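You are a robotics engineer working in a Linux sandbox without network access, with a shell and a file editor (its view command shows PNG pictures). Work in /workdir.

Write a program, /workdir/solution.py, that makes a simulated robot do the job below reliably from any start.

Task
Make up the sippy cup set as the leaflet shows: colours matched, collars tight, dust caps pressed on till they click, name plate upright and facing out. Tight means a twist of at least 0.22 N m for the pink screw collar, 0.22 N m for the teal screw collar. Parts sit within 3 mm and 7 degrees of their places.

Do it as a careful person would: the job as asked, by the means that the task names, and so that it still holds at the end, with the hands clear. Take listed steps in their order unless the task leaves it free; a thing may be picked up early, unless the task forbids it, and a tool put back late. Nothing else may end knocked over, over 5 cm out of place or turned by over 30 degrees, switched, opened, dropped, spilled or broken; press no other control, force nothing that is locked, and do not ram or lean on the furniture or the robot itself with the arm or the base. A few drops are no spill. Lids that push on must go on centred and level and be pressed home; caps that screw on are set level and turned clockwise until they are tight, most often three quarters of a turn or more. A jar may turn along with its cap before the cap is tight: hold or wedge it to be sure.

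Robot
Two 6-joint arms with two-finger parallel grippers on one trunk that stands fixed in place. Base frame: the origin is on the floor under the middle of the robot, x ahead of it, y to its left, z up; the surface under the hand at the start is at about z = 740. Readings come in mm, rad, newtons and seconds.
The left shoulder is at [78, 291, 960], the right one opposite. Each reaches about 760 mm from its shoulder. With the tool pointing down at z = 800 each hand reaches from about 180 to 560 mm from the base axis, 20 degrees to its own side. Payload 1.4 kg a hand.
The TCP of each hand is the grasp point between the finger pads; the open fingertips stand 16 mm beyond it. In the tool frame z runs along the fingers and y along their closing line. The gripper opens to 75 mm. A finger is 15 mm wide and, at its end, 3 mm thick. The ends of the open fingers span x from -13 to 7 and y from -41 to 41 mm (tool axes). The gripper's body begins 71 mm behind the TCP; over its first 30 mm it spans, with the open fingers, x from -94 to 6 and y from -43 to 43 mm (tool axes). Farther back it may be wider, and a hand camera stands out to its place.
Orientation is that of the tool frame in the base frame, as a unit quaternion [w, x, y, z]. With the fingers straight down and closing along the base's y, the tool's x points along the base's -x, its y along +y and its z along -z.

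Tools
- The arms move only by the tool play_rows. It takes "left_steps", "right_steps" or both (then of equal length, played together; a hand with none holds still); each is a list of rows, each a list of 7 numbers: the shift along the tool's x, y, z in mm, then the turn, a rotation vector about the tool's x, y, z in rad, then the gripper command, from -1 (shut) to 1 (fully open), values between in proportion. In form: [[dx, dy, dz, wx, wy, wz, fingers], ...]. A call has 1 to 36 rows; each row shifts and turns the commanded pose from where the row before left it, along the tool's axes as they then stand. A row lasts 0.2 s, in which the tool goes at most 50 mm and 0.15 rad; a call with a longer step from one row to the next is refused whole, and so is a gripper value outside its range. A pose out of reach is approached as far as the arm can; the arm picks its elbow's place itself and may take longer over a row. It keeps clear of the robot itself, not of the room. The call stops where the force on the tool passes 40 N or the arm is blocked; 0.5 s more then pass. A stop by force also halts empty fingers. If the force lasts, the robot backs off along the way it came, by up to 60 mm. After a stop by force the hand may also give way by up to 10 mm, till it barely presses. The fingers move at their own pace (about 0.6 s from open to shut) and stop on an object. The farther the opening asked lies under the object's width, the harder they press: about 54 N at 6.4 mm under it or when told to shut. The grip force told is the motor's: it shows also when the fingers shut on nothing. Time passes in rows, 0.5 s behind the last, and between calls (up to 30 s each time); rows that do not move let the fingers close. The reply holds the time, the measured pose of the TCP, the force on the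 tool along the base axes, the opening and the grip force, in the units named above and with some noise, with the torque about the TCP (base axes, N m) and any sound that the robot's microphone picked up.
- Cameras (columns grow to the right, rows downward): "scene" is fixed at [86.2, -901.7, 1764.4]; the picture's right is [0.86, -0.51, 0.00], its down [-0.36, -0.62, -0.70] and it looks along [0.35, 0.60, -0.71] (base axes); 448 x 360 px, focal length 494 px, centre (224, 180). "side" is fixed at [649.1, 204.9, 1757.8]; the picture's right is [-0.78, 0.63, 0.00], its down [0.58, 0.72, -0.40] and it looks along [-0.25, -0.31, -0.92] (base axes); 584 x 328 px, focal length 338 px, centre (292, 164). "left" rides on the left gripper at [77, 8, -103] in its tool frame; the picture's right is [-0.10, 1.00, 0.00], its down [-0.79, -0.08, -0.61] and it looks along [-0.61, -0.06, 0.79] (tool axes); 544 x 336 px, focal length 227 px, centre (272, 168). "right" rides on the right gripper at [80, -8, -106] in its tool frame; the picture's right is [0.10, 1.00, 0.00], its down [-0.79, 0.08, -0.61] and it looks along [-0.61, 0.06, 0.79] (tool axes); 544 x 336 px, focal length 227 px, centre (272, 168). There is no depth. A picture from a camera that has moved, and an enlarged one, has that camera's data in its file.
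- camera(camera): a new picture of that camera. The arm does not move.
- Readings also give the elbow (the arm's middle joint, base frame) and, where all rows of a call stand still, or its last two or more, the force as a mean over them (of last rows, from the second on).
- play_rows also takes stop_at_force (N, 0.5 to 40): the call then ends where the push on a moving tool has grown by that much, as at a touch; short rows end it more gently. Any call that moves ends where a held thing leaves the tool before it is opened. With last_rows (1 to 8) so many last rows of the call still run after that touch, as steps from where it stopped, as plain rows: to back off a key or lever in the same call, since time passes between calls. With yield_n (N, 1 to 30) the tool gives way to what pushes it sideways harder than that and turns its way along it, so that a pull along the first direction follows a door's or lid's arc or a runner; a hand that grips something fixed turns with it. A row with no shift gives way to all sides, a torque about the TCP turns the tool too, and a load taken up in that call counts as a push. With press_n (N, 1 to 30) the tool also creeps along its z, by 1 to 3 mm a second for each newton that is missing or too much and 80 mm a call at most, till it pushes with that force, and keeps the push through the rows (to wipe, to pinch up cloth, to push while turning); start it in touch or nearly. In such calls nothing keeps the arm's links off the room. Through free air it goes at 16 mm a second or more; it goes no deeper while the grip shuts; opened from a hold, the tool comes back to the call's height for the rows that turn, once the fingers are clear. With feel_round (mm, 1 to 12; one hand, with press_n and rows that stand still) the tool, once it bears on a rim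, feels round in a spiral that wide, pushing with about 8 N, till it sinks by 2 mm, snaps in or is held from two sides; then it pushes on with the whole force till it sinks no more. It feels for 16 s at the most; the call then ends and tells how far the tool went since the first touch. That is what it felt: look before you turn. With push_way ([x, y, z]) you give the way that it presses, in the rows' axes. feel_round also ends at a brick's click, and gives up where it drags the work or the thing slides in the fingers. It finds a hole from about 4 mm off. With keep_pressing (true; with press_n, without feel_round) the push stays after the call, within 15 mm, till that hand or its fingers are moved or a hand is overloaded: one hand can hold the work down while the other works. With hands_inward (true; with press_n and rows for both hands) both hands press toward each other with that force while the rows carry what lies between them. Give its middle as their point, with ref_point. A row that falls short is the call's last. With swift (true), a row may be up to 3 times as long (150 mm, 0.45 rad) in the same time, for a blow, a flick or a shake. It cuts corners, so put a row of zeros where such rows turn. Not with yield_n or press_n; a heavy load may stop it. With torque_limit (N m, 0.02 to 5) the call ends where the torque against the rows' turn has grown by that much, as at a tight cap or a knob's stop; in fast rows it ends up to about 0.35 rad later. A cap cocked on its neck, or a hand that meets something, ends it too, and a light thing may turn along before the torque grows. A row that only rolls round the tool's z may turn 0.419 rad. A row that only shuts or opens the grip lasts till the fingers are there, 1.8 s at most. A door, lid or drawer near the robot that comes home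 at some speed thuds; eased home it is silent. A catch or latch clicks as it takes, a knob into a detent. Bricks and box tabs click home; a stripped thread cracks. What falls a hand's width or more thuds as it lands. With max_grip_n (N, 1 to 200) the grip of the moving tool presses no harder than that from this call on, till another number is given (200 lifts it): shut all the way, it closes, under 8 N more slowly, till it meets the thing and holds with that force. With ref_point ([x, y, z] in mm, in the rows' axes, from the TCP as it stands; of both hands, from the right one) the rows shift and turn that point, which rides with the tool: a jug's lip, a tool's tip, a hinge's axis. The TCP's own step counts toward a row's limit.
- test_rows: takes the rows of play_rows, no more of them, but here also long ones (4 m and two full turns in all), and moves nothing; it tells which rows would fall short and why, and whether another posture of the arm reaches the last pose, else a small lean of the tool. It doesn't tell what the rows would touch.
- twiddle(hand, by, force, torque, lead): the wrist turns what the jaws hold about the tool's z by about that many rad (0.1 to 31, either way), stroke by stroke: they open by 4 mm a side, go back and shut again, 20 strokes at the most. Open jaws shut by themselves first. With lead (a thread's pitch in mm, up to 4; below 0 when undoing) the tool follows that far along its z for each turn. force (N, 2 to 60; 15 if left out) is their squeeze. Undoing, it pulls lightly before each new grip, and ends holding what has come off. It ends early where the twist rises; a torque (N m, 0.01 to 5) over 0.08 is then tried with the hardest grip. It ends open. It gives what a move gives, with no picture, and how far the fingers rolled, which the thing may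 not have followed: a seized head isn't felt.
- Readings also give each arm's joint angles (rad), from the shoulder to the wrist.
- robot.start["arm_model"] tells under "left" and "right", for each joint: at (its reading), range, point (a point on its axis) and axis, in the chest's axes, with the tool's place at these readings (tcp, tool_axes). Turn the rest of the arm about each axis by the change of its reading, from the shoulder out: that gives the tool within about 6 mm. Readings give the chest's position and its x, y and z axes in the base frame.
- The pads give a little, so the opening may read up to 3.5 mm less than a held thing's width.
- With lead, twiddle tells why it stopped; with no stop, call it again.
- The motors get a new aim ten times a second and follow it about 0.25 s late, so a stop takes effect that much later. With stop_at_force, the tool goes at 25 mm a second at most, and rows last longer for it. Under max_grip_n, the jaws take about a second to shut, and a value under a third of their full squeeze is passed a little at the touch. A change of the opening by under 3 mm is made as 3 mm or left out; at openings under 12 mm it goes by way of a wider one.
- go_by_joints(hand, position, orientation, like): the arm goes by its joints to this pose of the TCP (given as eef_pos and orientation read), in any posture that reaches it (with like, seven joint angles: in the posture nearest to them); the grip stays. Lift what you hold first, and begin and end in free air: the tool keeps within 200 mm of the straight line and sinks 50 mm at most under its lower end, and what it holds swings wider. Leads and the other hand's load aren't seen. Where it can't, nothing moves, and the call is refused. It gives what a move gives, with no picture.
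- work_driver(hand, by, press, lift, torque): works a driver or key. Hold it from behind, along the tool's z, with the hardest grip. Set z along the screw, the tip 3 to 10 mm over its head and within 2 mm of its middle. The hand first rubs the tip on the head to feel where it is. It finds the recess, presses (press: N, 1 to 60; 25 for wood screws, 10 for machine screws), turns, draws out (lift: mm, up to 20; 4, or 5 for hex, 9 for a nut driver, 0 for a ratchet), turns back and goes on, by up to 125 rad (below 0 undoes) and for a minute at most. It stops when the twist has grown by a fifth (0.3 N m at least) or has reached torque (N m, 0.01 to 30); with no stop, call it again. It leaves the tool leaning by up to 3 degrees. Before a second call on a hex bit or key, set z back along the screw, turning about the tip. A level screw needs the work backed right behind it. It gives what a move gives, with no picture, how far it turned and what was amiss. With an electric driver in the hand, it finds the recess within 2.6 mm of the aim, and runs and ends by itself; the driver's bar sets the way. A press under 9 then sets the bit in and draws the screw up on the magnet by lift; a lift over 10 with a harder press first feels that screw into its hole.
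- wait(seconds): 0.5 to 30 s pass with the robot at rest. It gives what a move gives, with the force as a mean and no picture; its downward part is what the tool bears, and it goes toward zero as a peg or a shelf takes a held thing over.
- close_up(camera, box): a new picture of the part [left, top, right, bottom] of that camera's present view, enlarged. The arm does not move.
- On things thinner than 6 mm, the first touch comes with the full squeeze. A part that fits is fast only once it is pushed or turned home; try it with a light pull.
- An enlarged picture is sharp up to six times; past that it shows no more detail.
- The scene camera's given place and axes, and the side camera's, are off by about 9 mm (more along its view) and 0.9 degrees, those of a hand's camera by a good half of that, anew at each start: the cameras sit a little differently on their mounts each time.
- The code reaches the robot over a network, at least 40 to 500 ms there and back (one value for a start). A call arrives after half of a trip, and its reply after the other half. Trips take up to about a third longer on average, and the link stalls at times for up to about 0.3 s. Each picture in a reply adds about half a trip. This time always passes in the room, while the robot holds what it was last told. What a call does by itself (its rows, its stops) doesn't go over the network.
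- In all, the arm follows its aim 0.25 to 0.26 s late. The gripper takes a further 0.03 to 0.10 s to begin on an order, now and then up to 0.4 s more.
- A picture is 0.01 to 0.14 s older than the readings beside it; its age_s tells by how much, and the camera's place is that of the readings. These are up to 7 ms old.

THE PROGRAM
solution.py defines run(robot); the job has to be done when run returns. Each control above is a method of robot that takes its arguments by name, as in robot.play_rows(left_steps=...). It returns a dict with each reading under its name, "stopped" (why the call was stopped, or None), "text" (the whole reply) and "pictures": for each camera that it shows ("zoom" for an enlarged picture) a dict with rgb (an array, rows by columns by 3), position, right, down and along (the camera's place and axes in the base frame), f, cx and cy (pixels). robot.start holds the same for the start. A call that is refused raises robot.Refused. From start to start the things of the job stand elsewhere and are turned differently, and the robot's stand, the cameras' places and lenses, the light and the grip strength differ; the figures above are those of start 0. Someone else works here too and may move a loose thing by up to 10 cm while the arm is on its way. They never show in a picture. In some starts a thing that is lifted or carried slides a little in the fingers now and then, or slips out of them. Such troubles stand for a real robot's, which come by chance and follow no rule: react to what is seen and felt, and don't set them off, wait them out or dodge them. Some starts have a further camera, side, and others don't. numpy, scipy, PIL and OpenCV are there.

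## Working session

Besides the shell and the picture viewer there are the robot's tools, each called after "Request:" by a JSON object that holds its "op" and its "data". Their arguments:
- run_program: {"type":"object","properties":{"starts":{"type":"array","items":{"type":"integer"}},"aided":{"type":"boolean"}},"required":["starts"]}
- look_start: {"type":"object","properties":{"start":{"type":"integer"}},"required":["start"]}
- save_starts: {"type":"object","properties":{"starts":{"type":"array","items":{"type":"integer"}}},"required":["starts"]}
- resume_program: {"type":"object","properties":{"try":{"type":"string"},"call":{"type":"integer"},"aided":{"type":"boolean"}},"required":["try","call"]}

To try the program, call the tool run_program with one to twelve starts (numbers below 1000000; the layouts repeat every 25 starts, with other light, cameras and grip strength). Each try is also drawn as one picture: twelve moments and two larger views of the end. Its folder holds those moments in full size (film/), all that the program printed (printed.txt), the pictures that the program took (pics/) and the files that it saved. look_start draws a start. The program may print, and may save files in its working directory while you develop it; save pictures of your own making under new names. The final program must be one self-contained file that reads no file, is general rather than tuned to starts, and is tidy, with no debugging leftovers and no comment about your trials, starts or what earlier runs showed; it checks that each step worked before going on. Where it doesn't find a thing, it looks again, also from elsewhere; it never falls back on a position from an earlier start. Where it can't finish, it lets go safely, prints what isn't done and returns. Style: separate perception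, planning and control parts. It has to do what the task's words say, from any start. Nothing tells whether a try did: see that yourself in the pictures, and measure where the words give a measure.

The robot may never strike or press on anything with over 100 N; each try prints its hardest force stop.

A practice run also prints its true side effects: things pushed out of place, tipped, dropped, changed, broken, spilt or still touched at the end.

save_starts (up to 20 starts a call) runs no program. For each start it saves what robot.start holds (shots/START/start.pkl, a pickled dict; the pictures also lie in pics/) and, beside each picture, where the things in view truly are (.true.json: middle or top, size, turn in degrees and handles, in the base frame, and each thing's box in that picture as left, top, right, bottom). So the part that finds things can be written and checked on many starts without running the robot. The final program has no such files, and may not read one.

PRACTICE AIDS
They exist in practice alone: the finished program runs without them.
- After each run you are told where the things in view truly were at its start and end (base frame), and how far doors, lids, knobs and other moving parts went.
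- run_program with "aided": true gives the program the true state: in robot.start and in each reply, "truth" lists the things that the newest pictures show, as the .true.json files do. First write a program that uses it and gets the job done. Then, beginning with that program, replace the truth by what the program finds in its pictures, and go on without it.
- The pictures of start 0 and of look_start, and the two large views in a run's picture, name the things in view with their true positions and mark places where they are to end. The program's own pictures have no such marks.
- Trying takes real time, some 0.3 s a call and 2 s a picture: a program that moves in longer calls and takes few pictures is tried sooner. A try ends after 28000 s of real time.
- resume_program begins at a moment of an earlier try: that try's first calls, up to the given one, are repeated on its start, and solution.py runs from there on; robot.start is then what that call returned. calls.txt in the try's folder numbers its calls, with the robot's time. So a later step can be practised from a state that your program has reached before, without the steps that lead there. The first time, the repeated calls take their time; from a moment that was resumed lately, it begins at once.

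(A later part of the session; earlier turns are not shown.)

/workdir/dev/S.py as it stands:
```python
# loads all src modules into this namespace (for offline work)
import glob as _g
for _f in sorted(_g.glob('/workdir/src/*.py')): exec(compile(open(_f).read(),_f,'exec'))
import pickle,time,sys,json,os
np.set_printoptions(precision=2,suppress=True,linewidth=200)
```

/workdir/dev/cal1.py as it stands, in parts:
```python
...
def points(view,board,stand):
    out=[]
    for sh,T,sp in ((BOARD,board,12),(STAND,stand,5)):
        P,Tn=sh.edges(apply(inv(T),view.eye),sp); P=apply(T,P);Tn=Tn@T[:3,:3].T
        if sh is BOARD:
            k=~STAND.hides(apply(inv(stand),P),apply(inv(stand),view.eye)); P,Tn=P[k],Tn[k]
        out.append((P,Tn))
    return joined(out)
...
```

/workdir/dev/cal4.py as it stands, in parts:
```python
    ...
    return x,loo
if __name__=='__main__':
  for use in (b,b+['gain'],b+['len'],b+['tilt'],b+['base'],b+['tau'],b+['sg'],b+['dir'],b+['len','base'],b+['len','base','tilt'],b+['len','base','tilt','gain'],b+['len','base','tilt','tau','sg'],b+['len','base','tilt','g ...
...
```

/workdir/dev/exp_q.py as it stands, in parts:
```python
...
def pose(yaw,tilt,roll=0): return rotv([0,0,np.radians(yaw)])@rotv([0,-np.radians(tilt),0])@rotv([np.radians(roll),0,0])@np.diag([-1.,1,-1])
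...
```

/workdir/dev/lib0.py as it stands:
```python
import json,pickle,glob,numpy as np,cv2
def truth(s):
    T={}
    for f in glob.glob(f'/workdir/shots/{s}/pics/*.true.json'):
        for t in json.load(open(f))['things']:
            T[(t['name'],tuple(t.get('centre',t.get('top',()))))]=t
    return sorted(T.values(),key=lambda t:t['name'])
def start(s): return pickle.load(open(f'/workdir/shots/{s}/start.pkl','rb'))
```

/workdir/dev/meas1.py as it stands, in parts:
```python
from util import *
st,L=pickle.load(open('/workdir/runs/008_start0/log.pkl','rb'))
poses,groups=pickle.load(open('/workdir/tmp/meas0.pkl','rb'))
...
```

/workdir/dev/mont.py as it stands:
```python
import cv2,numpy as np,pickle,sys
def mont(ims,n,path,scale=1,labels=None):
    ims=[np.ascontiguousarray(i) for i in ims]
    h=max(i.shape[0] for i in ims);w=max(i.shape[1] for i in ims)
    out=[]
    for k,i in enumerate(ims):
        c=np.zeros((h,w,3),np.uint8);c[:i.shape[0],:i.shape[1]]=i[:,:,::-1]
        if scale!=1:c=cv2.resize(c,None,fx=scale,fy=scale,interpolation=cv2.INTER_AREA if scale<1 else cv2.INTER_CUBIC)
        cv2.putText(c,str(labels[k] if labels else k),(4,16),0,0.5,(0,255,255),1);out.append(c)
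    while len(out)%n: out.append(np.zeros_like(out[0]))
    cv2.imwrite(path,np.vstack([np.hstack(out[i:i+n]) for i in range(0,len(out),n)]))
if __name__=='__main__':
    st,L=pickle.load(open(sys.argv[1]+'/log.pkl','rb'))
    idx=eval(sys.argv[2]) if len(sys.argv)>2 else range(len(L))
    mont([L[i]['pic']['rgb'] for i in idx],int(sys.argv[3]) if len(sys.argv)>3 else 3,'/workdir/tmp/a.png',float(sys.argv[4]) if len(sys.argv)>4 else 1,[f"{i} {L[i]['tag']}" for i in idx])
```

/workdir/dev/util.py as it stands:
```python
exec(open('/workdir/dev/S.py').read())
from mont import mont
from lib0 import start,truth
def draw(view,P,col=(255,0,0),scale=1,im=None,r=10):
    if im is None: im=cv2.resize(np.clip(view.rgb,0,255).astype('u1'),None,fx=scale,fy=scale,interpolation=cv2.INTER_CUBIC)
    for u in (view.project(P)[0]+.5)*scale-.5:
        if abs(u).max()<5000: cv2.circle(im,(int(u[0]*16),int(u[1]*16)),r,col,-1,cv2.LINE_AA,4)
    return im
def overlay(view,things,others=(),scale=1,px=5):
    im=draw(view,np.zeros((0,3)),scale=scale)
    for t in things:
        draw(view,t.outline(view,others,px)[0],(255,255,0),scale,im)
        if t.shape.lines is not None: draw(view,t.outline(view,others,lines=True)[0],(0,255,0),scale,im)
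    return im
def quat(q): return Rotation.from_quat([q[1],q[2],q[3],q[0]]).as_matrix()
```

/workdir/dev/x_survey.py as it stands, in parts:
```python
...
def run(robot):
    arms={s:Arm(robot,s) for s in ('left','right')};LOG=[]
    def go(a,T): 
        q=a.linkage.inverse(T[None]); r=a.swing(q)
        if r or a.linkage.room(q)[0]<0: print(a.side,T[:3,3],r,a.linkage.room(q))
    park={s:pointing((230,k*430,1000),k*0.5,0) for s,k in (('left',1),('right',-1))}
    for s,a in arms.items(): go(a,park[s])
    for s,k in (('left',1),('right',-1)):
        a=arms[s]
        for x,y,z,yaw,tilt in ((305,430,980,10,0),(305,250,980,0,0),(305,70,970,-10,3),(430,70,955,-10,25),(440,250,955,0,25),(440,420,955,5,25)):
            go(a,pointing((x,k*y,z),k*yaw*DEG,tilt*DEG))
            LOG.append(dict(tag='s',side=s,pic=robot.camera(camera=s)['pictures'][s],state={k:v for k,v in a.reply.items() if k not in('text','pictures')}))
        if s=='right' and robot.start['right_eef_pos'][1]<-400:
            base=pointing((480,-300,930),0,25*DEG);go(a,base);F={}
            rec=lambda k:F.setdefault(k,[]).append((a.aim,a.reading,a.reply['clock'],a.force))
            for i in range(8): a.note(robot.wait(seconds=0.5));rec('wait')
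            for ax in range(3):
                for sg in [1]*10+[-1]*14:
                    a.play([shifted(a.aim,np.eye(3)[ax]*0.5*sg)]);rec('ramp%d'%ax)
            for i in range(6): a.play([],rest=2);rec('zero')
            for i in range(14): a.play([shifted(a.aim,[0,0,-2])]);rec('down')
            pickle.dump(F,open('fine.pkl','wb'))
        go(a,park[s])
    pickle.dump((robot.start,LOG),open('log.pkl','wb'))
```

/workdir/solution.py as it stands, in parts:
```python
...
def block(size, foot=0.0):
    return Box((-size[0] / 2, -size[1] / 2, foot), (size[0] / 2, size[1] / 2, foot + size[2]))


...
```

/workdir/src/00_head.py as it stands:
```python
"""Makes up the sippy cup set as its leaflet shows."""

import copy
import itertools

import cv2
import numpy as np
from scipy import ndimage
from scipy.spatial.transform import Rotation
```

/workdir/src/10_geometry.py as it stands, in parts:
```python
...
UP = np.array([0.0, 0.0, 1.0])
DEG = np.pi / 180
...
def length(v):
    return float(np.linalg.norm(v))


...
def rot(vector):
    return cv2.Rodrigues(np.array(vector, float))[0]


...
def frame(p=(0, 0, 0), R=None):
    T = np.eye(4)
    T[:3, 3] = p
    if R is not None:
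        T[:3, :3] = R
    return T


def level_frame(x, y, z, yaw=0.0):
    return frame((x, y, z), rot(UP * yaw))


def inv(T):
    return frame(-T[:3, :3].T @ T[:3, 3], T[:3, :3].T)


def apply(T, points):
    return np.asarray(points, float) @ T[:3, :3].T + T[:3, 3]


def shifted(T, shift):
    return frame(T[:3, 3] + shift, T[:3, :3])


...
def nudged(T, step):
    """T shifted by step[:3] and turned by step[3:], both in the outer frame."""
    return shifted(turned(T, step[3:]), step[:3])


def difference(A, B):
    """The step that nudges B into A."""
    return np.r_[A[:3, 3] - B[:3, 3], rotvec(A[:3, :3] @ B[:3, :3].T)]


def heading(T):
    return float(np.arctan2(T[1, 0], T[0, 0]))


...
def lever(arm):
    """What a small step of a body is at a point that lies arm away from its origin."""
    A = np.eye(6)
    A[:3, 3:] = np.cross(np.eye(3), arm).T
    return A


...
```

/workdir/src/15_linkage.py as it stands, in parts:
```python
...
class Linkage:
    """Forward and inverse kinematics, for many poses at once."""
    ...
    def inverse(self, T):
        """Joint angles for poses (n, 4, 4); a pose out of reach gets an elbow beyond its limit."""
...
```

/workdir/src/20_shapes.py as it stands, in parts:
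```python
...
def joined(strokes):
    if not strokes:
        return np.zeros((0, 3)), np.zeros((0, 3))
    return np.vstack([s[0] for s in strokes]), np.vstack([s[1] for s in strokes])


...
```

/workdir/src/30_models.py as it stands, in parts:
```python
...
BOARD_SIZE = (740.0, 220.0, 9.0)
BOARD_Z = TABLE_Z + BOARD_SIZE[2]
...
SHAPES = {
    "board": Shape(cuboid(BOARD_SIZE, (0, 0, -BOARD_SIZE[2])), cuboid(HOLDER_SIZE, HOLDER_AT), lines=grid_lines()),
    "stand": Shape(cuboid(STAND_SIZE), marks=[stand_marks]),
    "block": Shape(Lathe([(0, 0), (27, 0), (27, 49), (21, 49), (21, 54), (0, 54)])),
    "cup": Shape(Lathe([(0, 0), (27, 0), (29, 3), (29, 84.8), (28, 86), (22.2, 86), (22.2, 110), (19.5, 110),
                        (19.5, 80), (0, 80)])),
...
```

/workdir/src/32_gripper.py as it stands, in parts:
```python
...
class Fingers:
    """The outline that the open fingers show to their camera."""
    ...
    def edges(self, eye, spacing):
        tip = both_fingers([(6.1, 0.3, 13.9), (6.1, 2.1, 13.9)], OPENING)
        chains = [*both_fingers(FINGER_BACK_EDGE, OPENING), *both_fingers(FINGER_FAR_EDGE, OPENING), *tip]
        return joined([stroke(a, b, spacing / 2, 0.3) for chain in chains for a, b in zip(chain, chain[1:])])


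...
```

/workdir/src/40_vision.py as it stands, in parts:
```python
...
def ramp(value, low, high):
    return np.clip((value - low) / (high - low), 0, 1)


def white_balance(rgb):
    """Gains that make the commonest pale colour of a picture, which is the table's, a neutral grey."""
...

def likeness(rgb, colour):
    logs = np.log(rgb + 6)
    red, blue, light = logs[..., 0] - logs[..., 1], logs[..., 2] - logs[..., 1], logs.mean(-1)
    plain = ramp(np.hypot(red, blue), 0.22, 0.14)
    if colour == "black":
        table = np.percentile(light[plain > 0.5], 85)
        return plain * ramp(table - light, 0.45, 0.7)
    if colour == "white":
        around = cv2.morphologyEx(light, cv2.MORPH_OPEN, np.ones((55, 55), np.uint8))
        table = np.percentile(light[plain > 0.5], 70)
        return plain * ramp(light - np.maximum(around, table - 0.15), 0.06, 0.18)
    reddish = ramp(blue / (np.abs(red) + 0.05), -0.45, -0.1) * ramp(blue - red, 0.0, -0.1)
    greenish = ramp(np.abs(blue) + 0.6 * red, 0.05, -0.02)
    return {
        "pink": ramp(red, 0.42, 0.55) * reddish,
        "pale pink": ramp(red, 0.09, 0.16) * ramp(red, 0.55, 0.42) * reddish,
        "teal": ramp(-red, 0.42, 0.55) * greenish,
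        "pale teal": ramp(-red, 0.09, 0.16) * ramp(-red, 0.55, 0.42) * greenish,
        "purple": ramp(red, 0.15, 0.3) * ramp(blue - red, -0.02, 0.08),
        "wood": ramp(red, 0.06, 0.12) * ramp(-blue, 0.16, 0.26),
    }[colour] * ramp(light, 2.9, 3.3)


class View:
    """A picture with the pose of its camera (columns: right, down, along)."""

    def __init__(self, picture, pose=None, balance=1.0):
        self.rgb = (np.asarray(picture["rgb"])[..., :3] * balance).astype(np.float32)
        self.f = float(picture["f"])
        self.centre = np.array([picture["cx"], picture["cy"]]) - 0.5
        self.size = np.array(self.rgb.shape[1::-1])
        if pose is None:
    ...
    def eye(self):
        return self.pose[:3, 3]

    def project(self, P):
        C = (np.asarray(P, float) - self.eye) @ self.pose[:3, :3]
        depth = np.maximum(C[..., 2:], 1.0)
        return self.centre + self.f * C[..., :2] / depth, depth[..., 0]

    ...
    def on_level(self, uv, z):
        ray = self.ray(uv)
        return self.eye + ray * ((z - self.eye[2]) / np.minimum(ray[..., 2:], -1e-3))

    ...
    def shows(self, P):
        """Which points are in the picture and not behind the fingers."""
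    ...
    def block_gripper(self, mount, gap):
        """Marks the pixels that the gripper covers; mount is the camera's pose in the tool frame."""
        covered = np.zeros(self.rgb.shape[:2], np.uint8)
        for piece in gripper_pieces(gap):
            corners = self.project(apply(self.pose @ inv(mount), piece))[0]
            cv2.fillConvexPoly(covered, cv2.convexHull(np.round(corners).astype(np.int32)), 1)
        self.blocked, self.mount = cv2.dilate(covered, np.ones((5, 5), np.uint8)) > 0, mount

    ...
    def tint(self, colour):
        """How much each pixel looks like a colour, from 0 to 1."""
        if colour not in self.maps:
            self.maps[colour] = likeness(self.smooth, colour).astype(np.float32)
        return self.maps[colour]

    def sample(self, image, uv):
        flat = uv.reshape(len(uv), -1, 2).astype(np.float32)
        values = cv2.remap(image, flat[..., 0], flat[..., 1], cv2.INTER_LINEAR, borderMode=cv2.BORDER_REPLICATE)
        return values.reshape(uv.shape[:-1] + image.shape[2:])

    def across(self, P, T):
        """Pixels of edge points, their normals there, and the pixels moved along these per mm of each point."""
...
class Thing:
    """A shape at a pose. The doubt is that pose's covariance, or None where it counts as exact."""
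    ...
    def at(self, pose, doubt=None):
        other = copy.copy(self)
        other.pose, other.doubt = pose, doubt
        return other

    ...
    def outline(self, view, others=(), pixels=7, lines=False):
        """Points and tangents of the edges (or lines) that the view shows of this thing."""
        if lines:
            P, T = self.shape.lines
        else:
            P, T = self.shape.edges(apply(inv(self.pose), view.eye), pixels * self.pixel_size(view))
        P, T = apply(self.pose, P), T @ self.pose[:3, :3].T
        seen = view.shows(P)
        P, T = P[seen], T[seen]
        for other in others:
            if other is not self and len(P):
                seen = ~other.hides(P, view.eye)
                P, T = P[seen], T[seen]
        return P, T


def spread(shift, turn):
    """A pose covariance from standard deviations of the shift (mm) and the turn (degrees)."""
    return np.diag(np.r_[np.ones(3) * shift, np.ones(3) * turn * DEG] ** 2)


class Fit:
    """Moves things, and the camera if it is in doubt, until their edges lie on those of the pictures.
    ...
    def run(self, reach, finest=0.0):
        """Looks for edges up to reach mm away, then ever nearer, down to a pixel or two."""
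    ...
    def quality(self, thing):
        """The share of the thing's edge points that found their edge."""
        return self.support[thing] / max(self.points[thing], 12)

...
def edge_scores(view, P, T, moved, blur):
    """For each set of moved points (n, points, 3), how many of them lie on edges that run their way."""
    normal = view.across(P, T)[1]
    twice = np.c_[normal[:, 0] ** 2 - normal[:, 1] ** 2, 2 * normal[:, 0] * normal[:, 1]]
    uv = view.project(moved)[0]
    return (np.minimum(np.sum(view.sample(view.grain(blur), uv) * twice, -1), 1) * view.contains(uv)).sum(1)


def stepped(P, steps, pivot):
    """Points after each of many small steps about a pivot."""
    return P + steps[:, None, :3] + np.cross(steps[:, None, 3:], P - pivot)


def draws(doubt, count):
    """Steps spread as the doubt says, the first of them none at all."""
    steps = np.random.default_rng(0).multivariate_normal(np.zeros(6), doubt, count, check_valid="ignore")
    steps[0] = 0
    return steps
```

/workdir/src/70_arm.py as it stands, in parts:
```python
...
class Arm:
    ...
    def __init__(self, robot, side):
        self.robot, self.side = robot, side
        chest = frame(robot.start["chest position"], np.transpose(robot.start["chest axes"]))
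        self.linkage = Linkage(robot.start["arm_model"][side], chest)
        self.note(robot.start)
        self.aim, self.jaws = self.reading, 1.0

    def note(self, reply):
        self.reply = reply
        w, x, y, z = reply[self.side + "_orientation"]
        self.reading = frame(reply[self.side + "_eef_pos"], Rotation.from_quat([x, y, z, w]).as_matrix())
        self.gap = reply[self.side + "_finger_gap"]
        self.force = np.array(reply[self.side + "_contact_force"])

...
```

View /workdir/tmp/a.png

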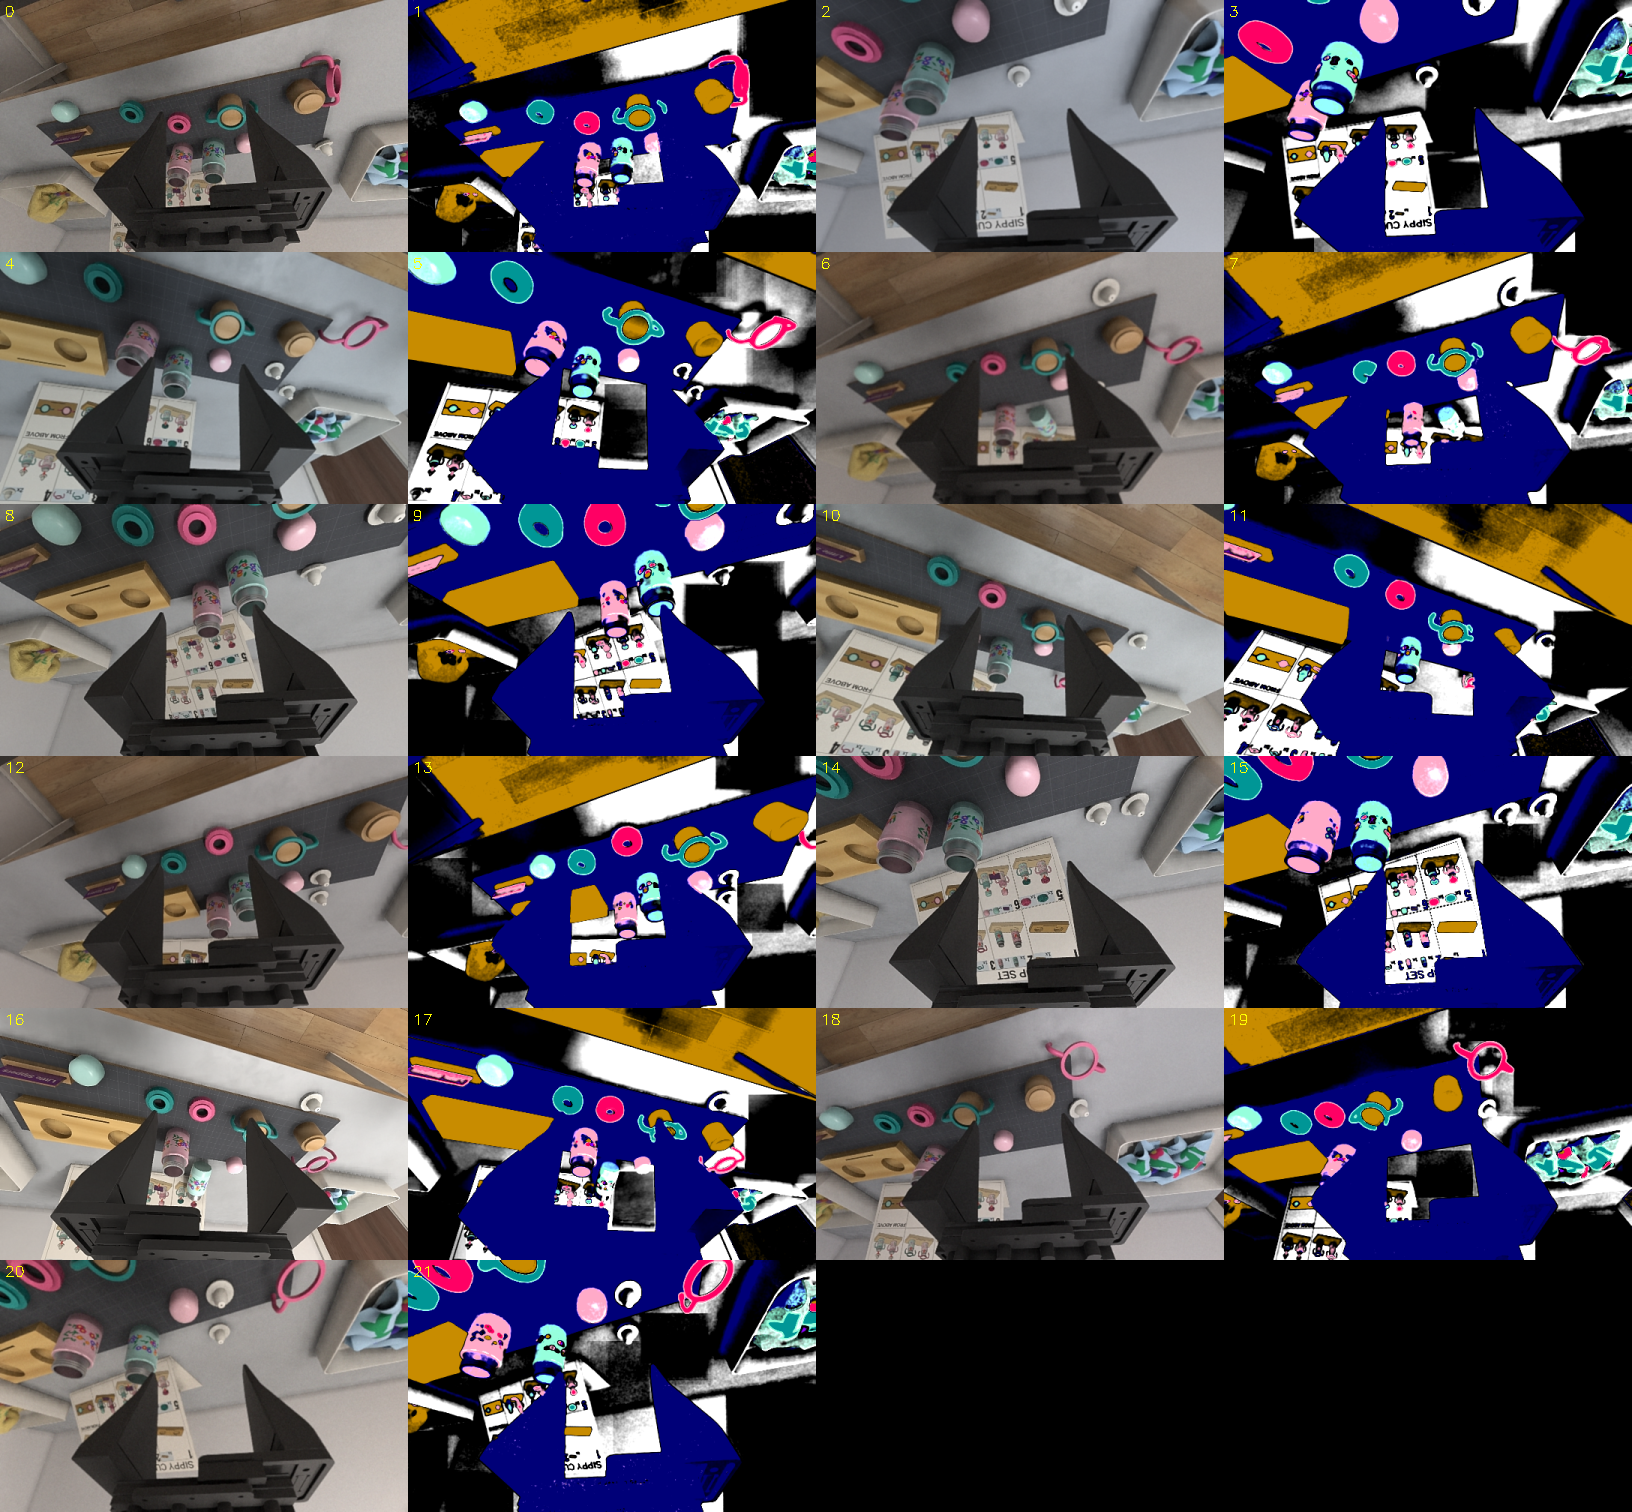

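```bash
cd /workdir && python3 - <<'EOF'
s=open('/workdir/src/40_vision.py').read()
a=s.index('def likeness');b=s.index('class View:')
s=s[:a]+'''def likeness(rgb, colour):
    logs = np.log(rgb + 6)
    red, blue, light = logs[..., 0] - logs[..., 1], logs[..., 2] - logs[..., 1], logs.mean(-1)
    if colour in ("black", "white"):
        plain = ramp(np.hypot(red, blue), 0.2, 0.12)
        dark = ramp(np.percentile(light, 85) - light, 0.45, 0.7)
        if colour == "black":
            return plain * dark
        table = plain * (1 - dark)
        around = cv2.blur(table * light, (61, 61)) / (cv2.blur(table, (61, 61)) + 1e-6)
        return table * ramp(light - around - 2 * blue, 0.06, 0.2)
    bluish = blue / (np.abs(red) + 0.03)
    rosy = ramp(bluish, -0.45, -0.1) * ramp(bluish, 0.8, 0.65)
    minty = ramp(np.abs(bluish), 0.75, 0.5)
    return ramp(light, 2.9, 3.3) * {
        "pink": ramp(red, 0.42, 0.55) * rosy,
        "pale pink": ramp(red, 0.09, 0.16) * ramp(red, 0.55, 0.42) * rosy,
        "teal": ramp(-red, 0.42, 0.55) * minty,
        "pale teal": ramp(-red, 0.09, 0.16) * ramp(-red, 0.55, 0.42) * minty,
        "purple": ramp(red, 0.12, 0.22) * ramp(bluish, 0.55, 0.75),
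        "wood": ramp(red, 0.06, 0.12) * ramp(-blue, 0.16, 0.26),
    }[colour]


'''+s[b:]
open('/workdir/src/40_vision.py','w').write(s)
EOF
cat > src/44_calibration.py <<'EOF'
# ======================================================================
# Perception: where a hand truly is, given what its motors read.
# ======================================================================

class Calibration:
    """Learns the gap between an arm's readings and the truth from located pictures.

    The gap is a sum of geometric faults (joint offsets, link lengths, the seats of the arm and of
    the camera) and of a rest that is alike only in like postures.
    """

    MEMORY = 70
    REST = spread(1.3, 0.25)
    NOISE = spread(0.3, 0.07)

    def __init__(self, linkage, told_mount):
        self.linkage, self.told_mount, self.mount = linkage, told_mount, told_mount
        self.sights, self.solver = [], None

    def faults(self, reading):
        """The posture, the camera as read, and the camera's step for one standard deviation of each fault."""
        q = self.linkage.inverse(reading[None])
        camera = reading @ self.told_mount
        links = [T[0] for T in self.linkage.links(q)]

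        def shift(way, size):
            return np.r_[way, 0, 0, 0] * size

        def turn(axis, point, degrees):
            return np.r_[np.cross(axis, camera[:3, 3] - point), axis] * degrees * DEG

        faults = [shift(way, size) for way, size in zip(np.eye(3), (15, 15, 4))]
        faults += [turn(way, self.linkage.base, 1.5) for way in np.eye(3)]
        faults += [f for way in camera[:3, :3].T for f in (shift(way, 6), turn(way, camera[:3, 3], 0.7))]
        for T, axis, point, angle in zip(links, self.linkage.axes, self.linkage.points, q[0] - self.linkage.rest):
            hinge = turn(T[:3, :3] @ axis, apply(T, point), 1)
            faults += [2 * hinge, 0.8 * angle * hinge]
            faults += [f for way in T[:3, :3].T for f in (shift(way, 1.5), turn(way, apply(T, point), 0.3))]
        return q[0], camera, np.array(faults).T

    def kinship(self, q, faults, other_q, other_faults):
        apart = np.sum((q - other_q) ** 2)
        return faults @ other_faults.T + self.REST * (0.7 * np.exp(-apart / 0.3) + 0.3 * np.exp(-apart / 0.02))

    def learn(self, reading, camera, doubt):
        q, told, faults = self.faults(reading)
        self.sights.append((q, faults, difference(camera, told), 4 * doubt + self.NOISE))
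        if len(self.sights) > self.MEMORY:
            del self.sights[self.MEMORY // 4]
        K = np.block([[self.kinship(*a[:2], *b[:2]) + a[3] * (a is b) for b in self.sights] for a in self.sights])
        self.solver = linalg.cho_factor(K)
        self.weights = linalg.cho_solve(self.solver, np.concatenate([s[2] for s in self.sights]))

    def camera(self, reading):
        """The camera's true pose at a reading, and its doubt."""
        q, told, faults = self.faults(reading)
        doubt = self.kinship(q, faults, q, faults) + self.NOISE
        if not self.sights:
            return told, doubt
        kin = np.hstack([self.kinship(q, faults, *s[:2]) for s in self.sights])
        return nudged(told, kin @ self.weights), doubt - kin @ linalg.cho_solve(self.solver, kin.T)

    def tool(self, reading):
        return self.camera(reading)[0] @ inv(self.mount)

    def reading(self, tool):
        """What the motors read when the tool is truly at this pose."""
        reading = tool
        for _ in range(4):
            reading = tool @ inv(self.tool(reading)) @ reading
        return reading

    def fit_mount(self, views):
        """Finds the camera's true seat on the hand from the open fingers in its pictures."""
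        views = [copy.copy(v) for v in views]
        fingers = Thing("fingers", Fingers(), np.eye(4))
        for view in views:
            view.pose, view.mount, view.blocked = self.told_mount, None, np.zeros_like(view.blocked)
        P, T = fingers.outline(views[0])
        shifts = np.array(list(itertools.product(np.arange(-18, 19, 1.5), repeat=3)))
        uv = views[0].project(P - shifts[:, None])[0]
        light = cv2.GaussianBlur(np.percentile([np.log(v.rgb.mean(-1) + 15) for v in views], 75, axis=0), (0, 0), 1.2)
        slope = views[0].sample(np.dstack([cv2.Sobel(light, -1, 1, 0), cv2.Sobel(light, -1, 0, 1)]) / 8, uv)
        normal = views[0].across(P, T)[1]
        scores = np.sum(np.abs(np.sum(slope * normal, -1)) / (np.linalg.norm(slope, axis=-1) + 0.08), axis=1)
        for view in views:
            view.pose = shifted(self.told_mount, shifts[np.argmax(scores - np.sum(shifts ** 2, 1) / 100)])
        Fit(views, [fingers], (), spread(6, 0.5) / len(views), self.told_mount).run(2.5)
        self.mount = views[0].pose


def locate_camera(views, anchors, others, doubt):
    """Fits the camera of these views to the anchors, starting from several guesses if it is in much doubt."""
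    view, prior = views[0], views[0].pose
    near = view.on_level(view.centre * [1, 0.5], BOARD_Z)
    blur = np.sqrt(np.trace((lever(near - view.eye) @ doubt @ lever(near - view.eye).T)[:3, :3]))
    guesses = [prior]
    if blur > 5:
        P, T = joined([a.outline(view, others, 12) for a in anchors])
        steps = draws(doubt, 2500)
        if len(P):
            scores = edge_scores(view, P, T, stepped(P, -steps, view.eye), 3.0)
            guesses += [nudged(prior, steps[i]) for i in np.argsort(-scores)[:8]]
    best = None
    for guess in guesses:
        view.pose = guess
        trial = [a.at(a.pose, a.doubt) for a in anchors]
        fit = Fit([view], trial, others, doubt, prior).run(np.clip(1.5 * blur, 4, 14))
        merit = sum(fit.support.values()) - fit.strain
        if best is None or merit > best[0]:
            best = merit, view.pose, fit
    for view in views:
        view.pose = best[1]
    return best[2]


def guess_board(views):
    """The board's rough pose: where the table looks black from most views."""
    xs, ys = np.arange(150, 760, 5.0), np.arange(-800, 800, 5.0)
    P = np.stack(np.meshgrid(xs, ys, [BOARD_Z], indexing="ij"), -1)[:, :, 0]
    black, seen = np.zeros(P.shape[:2]), np.full(P.shape[:2], 0.5)
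    for view in views:
        uv, shown = view.project(P)[0], view.shows(P)
        coloured = sum(view.tint(c) for c in ("wood", "pink", "teal", "pale pink", "pale teal"))
        black += shown * view.sample(2 * view.tint("black") - 1 + np.minimum(coloured, 1), uv)
        seen += shown
    best = None
    for yaw in np.radians(np.arange(-135, -44, 1.5)):
        outline = np.zeros((161, 161), np.float32)
        corners = np.array([(-1, -1, 0), (1, -1, 0), (1, 1, 0), (-1, 1, 0)]) * BOARD_SIZE / 2 @ rot(UP * yaw).T
        cv2.fillConvexPoly(outline, np.round((corners[:, 1::-1] / 5 + 80) * 16).astype(np.int32), 1, shift=4)
        votes = cv2.filter2D((black / seen).astype(np.float32), -1, outline, borderType=cv2.BORDER_CONSTANT)
        if best is None or votes.max() > best[0]:
            best = votes.max(), P[np.unravel_index(votes.argmax(), votes.shape)], yaw
    return level_frame(*best[1], best[2])
EOF
sed -i 's/from scipy import ndimage/from scipy import linalg, ndimage/' src/00_head.py
python3 - <<'EOF'
s=open('/workdir/src/40_vision.py').read()
s=s.replace("if other is not self and len(P):","if other.name != self.name and len(P):")
open('/workdir/src/40_vision.py','w').write(s)
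EOF
cat > dev/t_lock.py <<'EOF'
from util import *
import glob
def load(r):
    st,L=pickle.load(open(r+'/log.pkl','rb'));L=[l for l in L if l['tag']=='s'];chest=frame(st['chest position'],np.array(st['chest axes']).T);out={}
    for side in('left','right'):
        Ls=[l for l in L if l['side']==side];b=np.median([white_balance(k['pic']['rgb']) for k in Ls],0)
        vs=[View(l['pic'],None,b) for l in Ls];R=[frame(l['state'][side+'_eef_pos'],quat(l['state'][side+'_orientation'])) for l in Ls]
        cal=Calibration(Linkage(st['arm_model'][side],chest),inv(R[0])@vs[0].pose);cal.fit_mount(vs)
        for v in vs: v.block_gripper(cal.mount,75)
        out[side]=(cal,vs,R)
    return out
def tr(r):
    T=truth(int(r.split('start')[1])%25);return T
if __name__=='__main__':
  ims=[];res={}
  for r in sorted(glob.glob('/workdir/runs/01[12]*')):
    t0=time.time();D=load(r);t1=time.time()
    B=guess_board(D['left'][1]+D['right'][1]);board=Thing('board',SHAPES['board'],B)
    print(r[-8:],B[:3,3],heading(B)/DEG,[t['centre'] for t in tr(r) if 'board' in t['name']],'t',t1-t0,time.time()-t1)
    for side,(cal,vs,R) in D.items():
        o=''
        for i in (1,0,2,4,3,5):
            v=vs[i];v.pose,d=cal.camera(R[i]);p=v.pose;f=locate_camera([v],[board],[],d);cal.learn(R[i],v.pose,f.doubt())
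            o+=' | %.2f %3d %4.1f %4.1f'%(f.quality(f.things[0]),f.points[f.things[0]],f.strain,length(v.eye-p[:3,3]))
        print('  ',side[0],difference(cal.mount,cal.told_mount)*[1,1,1,57,57,57],o)
        v=vs[len(ims)%6];im=overlay(v,[board]);im[v.blocked,2]=140;T=v.pose@inv(cal.mount);draw(v,apply(T,Fingers().edges(0,4)[0]),(255,0,0),1,im);ims.append(im)
    print('   t',time.time()-t0);res[r]=(D,board)
  mont(ims[:12],3,'/workdir/tmp/a.png')
EOF
cd dev && python3 t_lock.py
```

```text
1_start1 [485. -60. 749.] -91.5 [[485.0, -65.0, 751.0]] t 1.1659650802612305 0.8203105926513672
   l [ 5.68  0.32 -8.22 -0.41  0.17  0.21]  | 0.25 799  4.2 19.7 | 0.24 480  3.4  3.9 | 0.26 802  3.1  5.9 | 0.26 542  1.7  3.3 | 0.29 898  1.1  1.3 | 0.36 231  1.1  2.1
   r [  3.81   2.21 -17.97   0.02   0.3    0.02]  | 0.26 788  2.9 24.4 | 0.20 614  1.7  5.6 | 0.25 805  1.0  2.4 | 0.23 634  5.0  5.3 | 0.25 750  0.7  1.2 | 0.14 351  0.5  1.3
   t 4.287753582000732
_start15 [ 400. -170.  749.] -90.0 [[385.0, -165.0, 751.0]] t 1.0370712280273438 0.8562226295471191
   l [-1.23 -1.55  7.91 -0.41  0.31 -0.01]  | 0.23 568  1.0 15.6 | 0.28 262  0.9  0.3 | 0.21 862  1.1  3.5 | 0.39 179  0.5  0.6 | 0.25 377  0.3  0.4 | 0.67  31  0.1  0.2
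   r [-3.98 -2.98  2.04  0.54  0.12  0.15]  | 0.32 932  5.0 28.2 | 0.30 737  5.0  8.5 | 0.30 753  1.2  2.4 | 0.24 342  0.4  0.9 | 0.40 352  0.4  0.6 | 0.16 206  0.2  0.4
   t 4.29413914680481
1_start8 [ 375. -175.  749.] -88.5 [[385.0, -165.0, 751.0]] t 1.0134098529815674 0.7567286491394043
   l [-4.56  3.14  7.64 -0.09 -0.48 -0.47]  | 0.19 590  2.9 20.5 | 0.29 228  3.6 12.6 | 0.20 894  4.6 10.0 | 0.39 139  0.7  2.6 | 0.21 328  0.8  0.8 | 0.62  17  0.0  0.4
   r [ 2.28  4.95 -2.4  -0.36 -0.33  0.1 ]  | 0.26 975  1.8 19.0 | 0.26 721  1.2  5.2 | 0.24 718  2.0  5.3 | 0.18 282  1.3  3.3 | 0.32 294  0.8  1.8 | 0.17 155  0.5  0.7
   t 3.995875120162964
1_start9 [495. -60. 749.] -88.5 [[485.0, -65.0, 751.0]] t 1.0169410705566406 0.7926552295684814
   l [-0.56  0.32  0.2   0.66 -0.07 -0.13]  | 0.14 741  0.7  7.3 | 0.14 433  0.6  1.5 | 0.20 791  2.0  6.3 | 0.16 504  2.3  3.7 | 0.17 827  1.6  2.6 | 0.19 230  1.8  3.0
   r [ 2.52  1.78  7.56  0.75 -0.69  0.02]  | 0.24 750  3.2 16.1 | 0.24 536  7.2 11.1 | 0.27 870  2.4  4.2 | 0.26 587  4.0  4.5 | 0.29 749  1.0  0.7 | 0.14 330  0.6  1.5
   t 4.16861367225647
start103 [495.  40. 749.] -90.0 [[485.0, 35.0, 751.0]] t 1.014967441558838 0.7695198059082031
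   l [-3.2  -3.33  0.28  0.03  0.06 -0.07]  | 0.24 777  1.8 15.7 | 0.27 583  3.3  4.2 | 0.28 781  1.0  3.2 | 0.27 499  0.7  1.2 | 0.28 713  0.7  1.6 | 0.33 326  0.1  0.4
   r [ 1.04 -0.5  -2.79 -0.17 -0.06  0.1 ]  | 0.21 788  0.5  8.5 | 0.19 519  4.6  7.9 | 0.23 804  1.2  0.6 | 0.19 447  1.5  3.3 | 0.19 707  0.7  1.3 | 0.14 264  0.3  1.1
   t 3.9276416301727295
start104 [ 495. -125.  749.] -93.0 [] t 0.8883261680603027 0.6426539421081543
   l [-2.3  -0.47  5.36 -0.43  0.24  0.12]  | 0.20 702  5.8 27.3 | 0.25 379  1.0  3.2 | 0.26 795  9.2  9.5 | 0.33 389  2.2  4.0 | 0.24 685  1.4  1.9 | 0.47 176  0.3  1.4
   r [ 0.58 -2.29 -5.62  0.31  0.09  0.07]  | 0.24 794  1.1 10.0 | 0.17 682  4.0 11.0 | 0.24 749  2.5  6.8 | 0.25 580  3.0  3.0 | 0.25 588  0.3  0.4 | 0.16 397  1.8  2.9
   t 3.528592586517334
start105 [480.  35. 749.] -90.0 [[485.0, 35.0, 751.0]] t 0.8269932270050049 0.6443562507629395
   l [-1.09 -0.53 -3.36  0.03  0.28  0.05]  | 0.24 814  0.7  9.4 | 0.26 556  2.1  7.0 | 0.24 797  0.2  1.1 | 0.30 474  1.4  3.5 | 0.23 678  1.0  1.2 | 0.37 299  0.7  1.6
   r [ 1.77  1.4   3.83 -0.28  0.31  0.06]  | 0.15 862  3.8 17.8 | 0.15 525  0.9  4.6 | 0.19 850  3.4  5.8 | 0.13 426  1.8  3.7 | 0.17 680  0.6  1.6 | 0.14 240  0.9  1.7
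   t 3.6569271087646484
start107 [ 445. -120.  749.] -91.5 [[435.0, -115.0, 751.0]] t 0.8885757923126221 0.7825648784637451
   l [-2.41 -1.43  5.17 -0.01  0.02 -0.36]  | 0.28 639  3.1 25.5 | 0.33 387  4.9  8.3 | 0.29 848  1.2  0.5 | 0.49 266  0.9  2.5 | 0.28 471  0.7  1.3 | 0.55 120  0.4  0.9
   r [  1.42  -1.01 -10.7    0.27  -0.31   0.21]  | 0.26 874  3.0 17.9 | 0.22 682  2.2  4.8 | 0.22 808  1.0  4.4 | 0.21 385  2.8  5.0 | 0.25 424  0.8  1.6 | 0.14 261  0.3  1.3
   t 3.9380202293395996
start114 [480. -65. 749.] -91.5 [[485.0, -65.0, 751.0]] t 0.9939391613006592 0.7787306308746338
   l [ 1.73  3.31 -7.52 -0.41 -0.04  0.09]  | 0.24 744  4.5 20.4 | 0.27 448  2.2  4.3 | 0.33 748  1.3  3.8 | 0.36 456  1.4  3.5 | 0.29 745  1.5  1.7 | 0.38 257  0.4  0.8
   r [-2.94  1.93  2.24 -0.23 -0.39  0.24]  | 0.28 834  2.9 17.7 | 0.22 572  3.1  7.5 | 0.32 822  1.7  5.3 | 0.28 440  1.8  3.6 | 0.30 556  1.4  1.6 | 0.15 266  0.2  0.6
   t 3.9534313678741455
start118 [ 440. -210.  749.] -90.0 [[435.0, -215.0, 751.0]] t 0.9380221366882324 0.8162357807159424
   l [ 4.66  1.83 -3.94 -0.05  0.08 -0.18]  | 0.22 548  0.5  8.0 | 0.30 228  1.0  2.8 | 0.21 835  2.2  4.2 | 0.45 181  1.2  2.9 | 0.27 431  1.9  3.0 | 0.59  41  0.1  0.5
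   r [ 4.01  1.84 -7.65  0.78  0.25  0.15]  | 0.24 898  3.5 15.0 | 0.22 752  1.4  4.3 | 0.21 747  1.0  3.5 | 0.23 427  2.1  4.2 | 0.32 353  0.8  2.2 | 0.15 330  0.3  1.2
   t 4.054556846618652
start122 [ 430. -160.  749.] -90.0 [[435.0, -165.0, 751.0]] t 0.9281256198883057 0.806941032409668
   l [ 0.35  4.06  0.22 -0.08  0.01 -0.1 ]  | 0.18 663  2.3 19.7 | 0.22 330  0.9  4.4 | 0.19 880  1.7  4.5 | 0.29 240  1.0  3.0 | 0.20 505  1.9  3.0 | 0.35  83  0.2  0.8
   r [-9.56  0.7   4.99  0.04 -0.15  0.14]  | 0.29 889  3.9 13.8 | 0.30 662  1.7  6.2 | 0.29 749  1.1  4.6 | 0.21 294  2.2  4.1 | 0.40 310  1.9  2.2 | 0.21 174  0.2  0.4
   t 4.051271438598633
```

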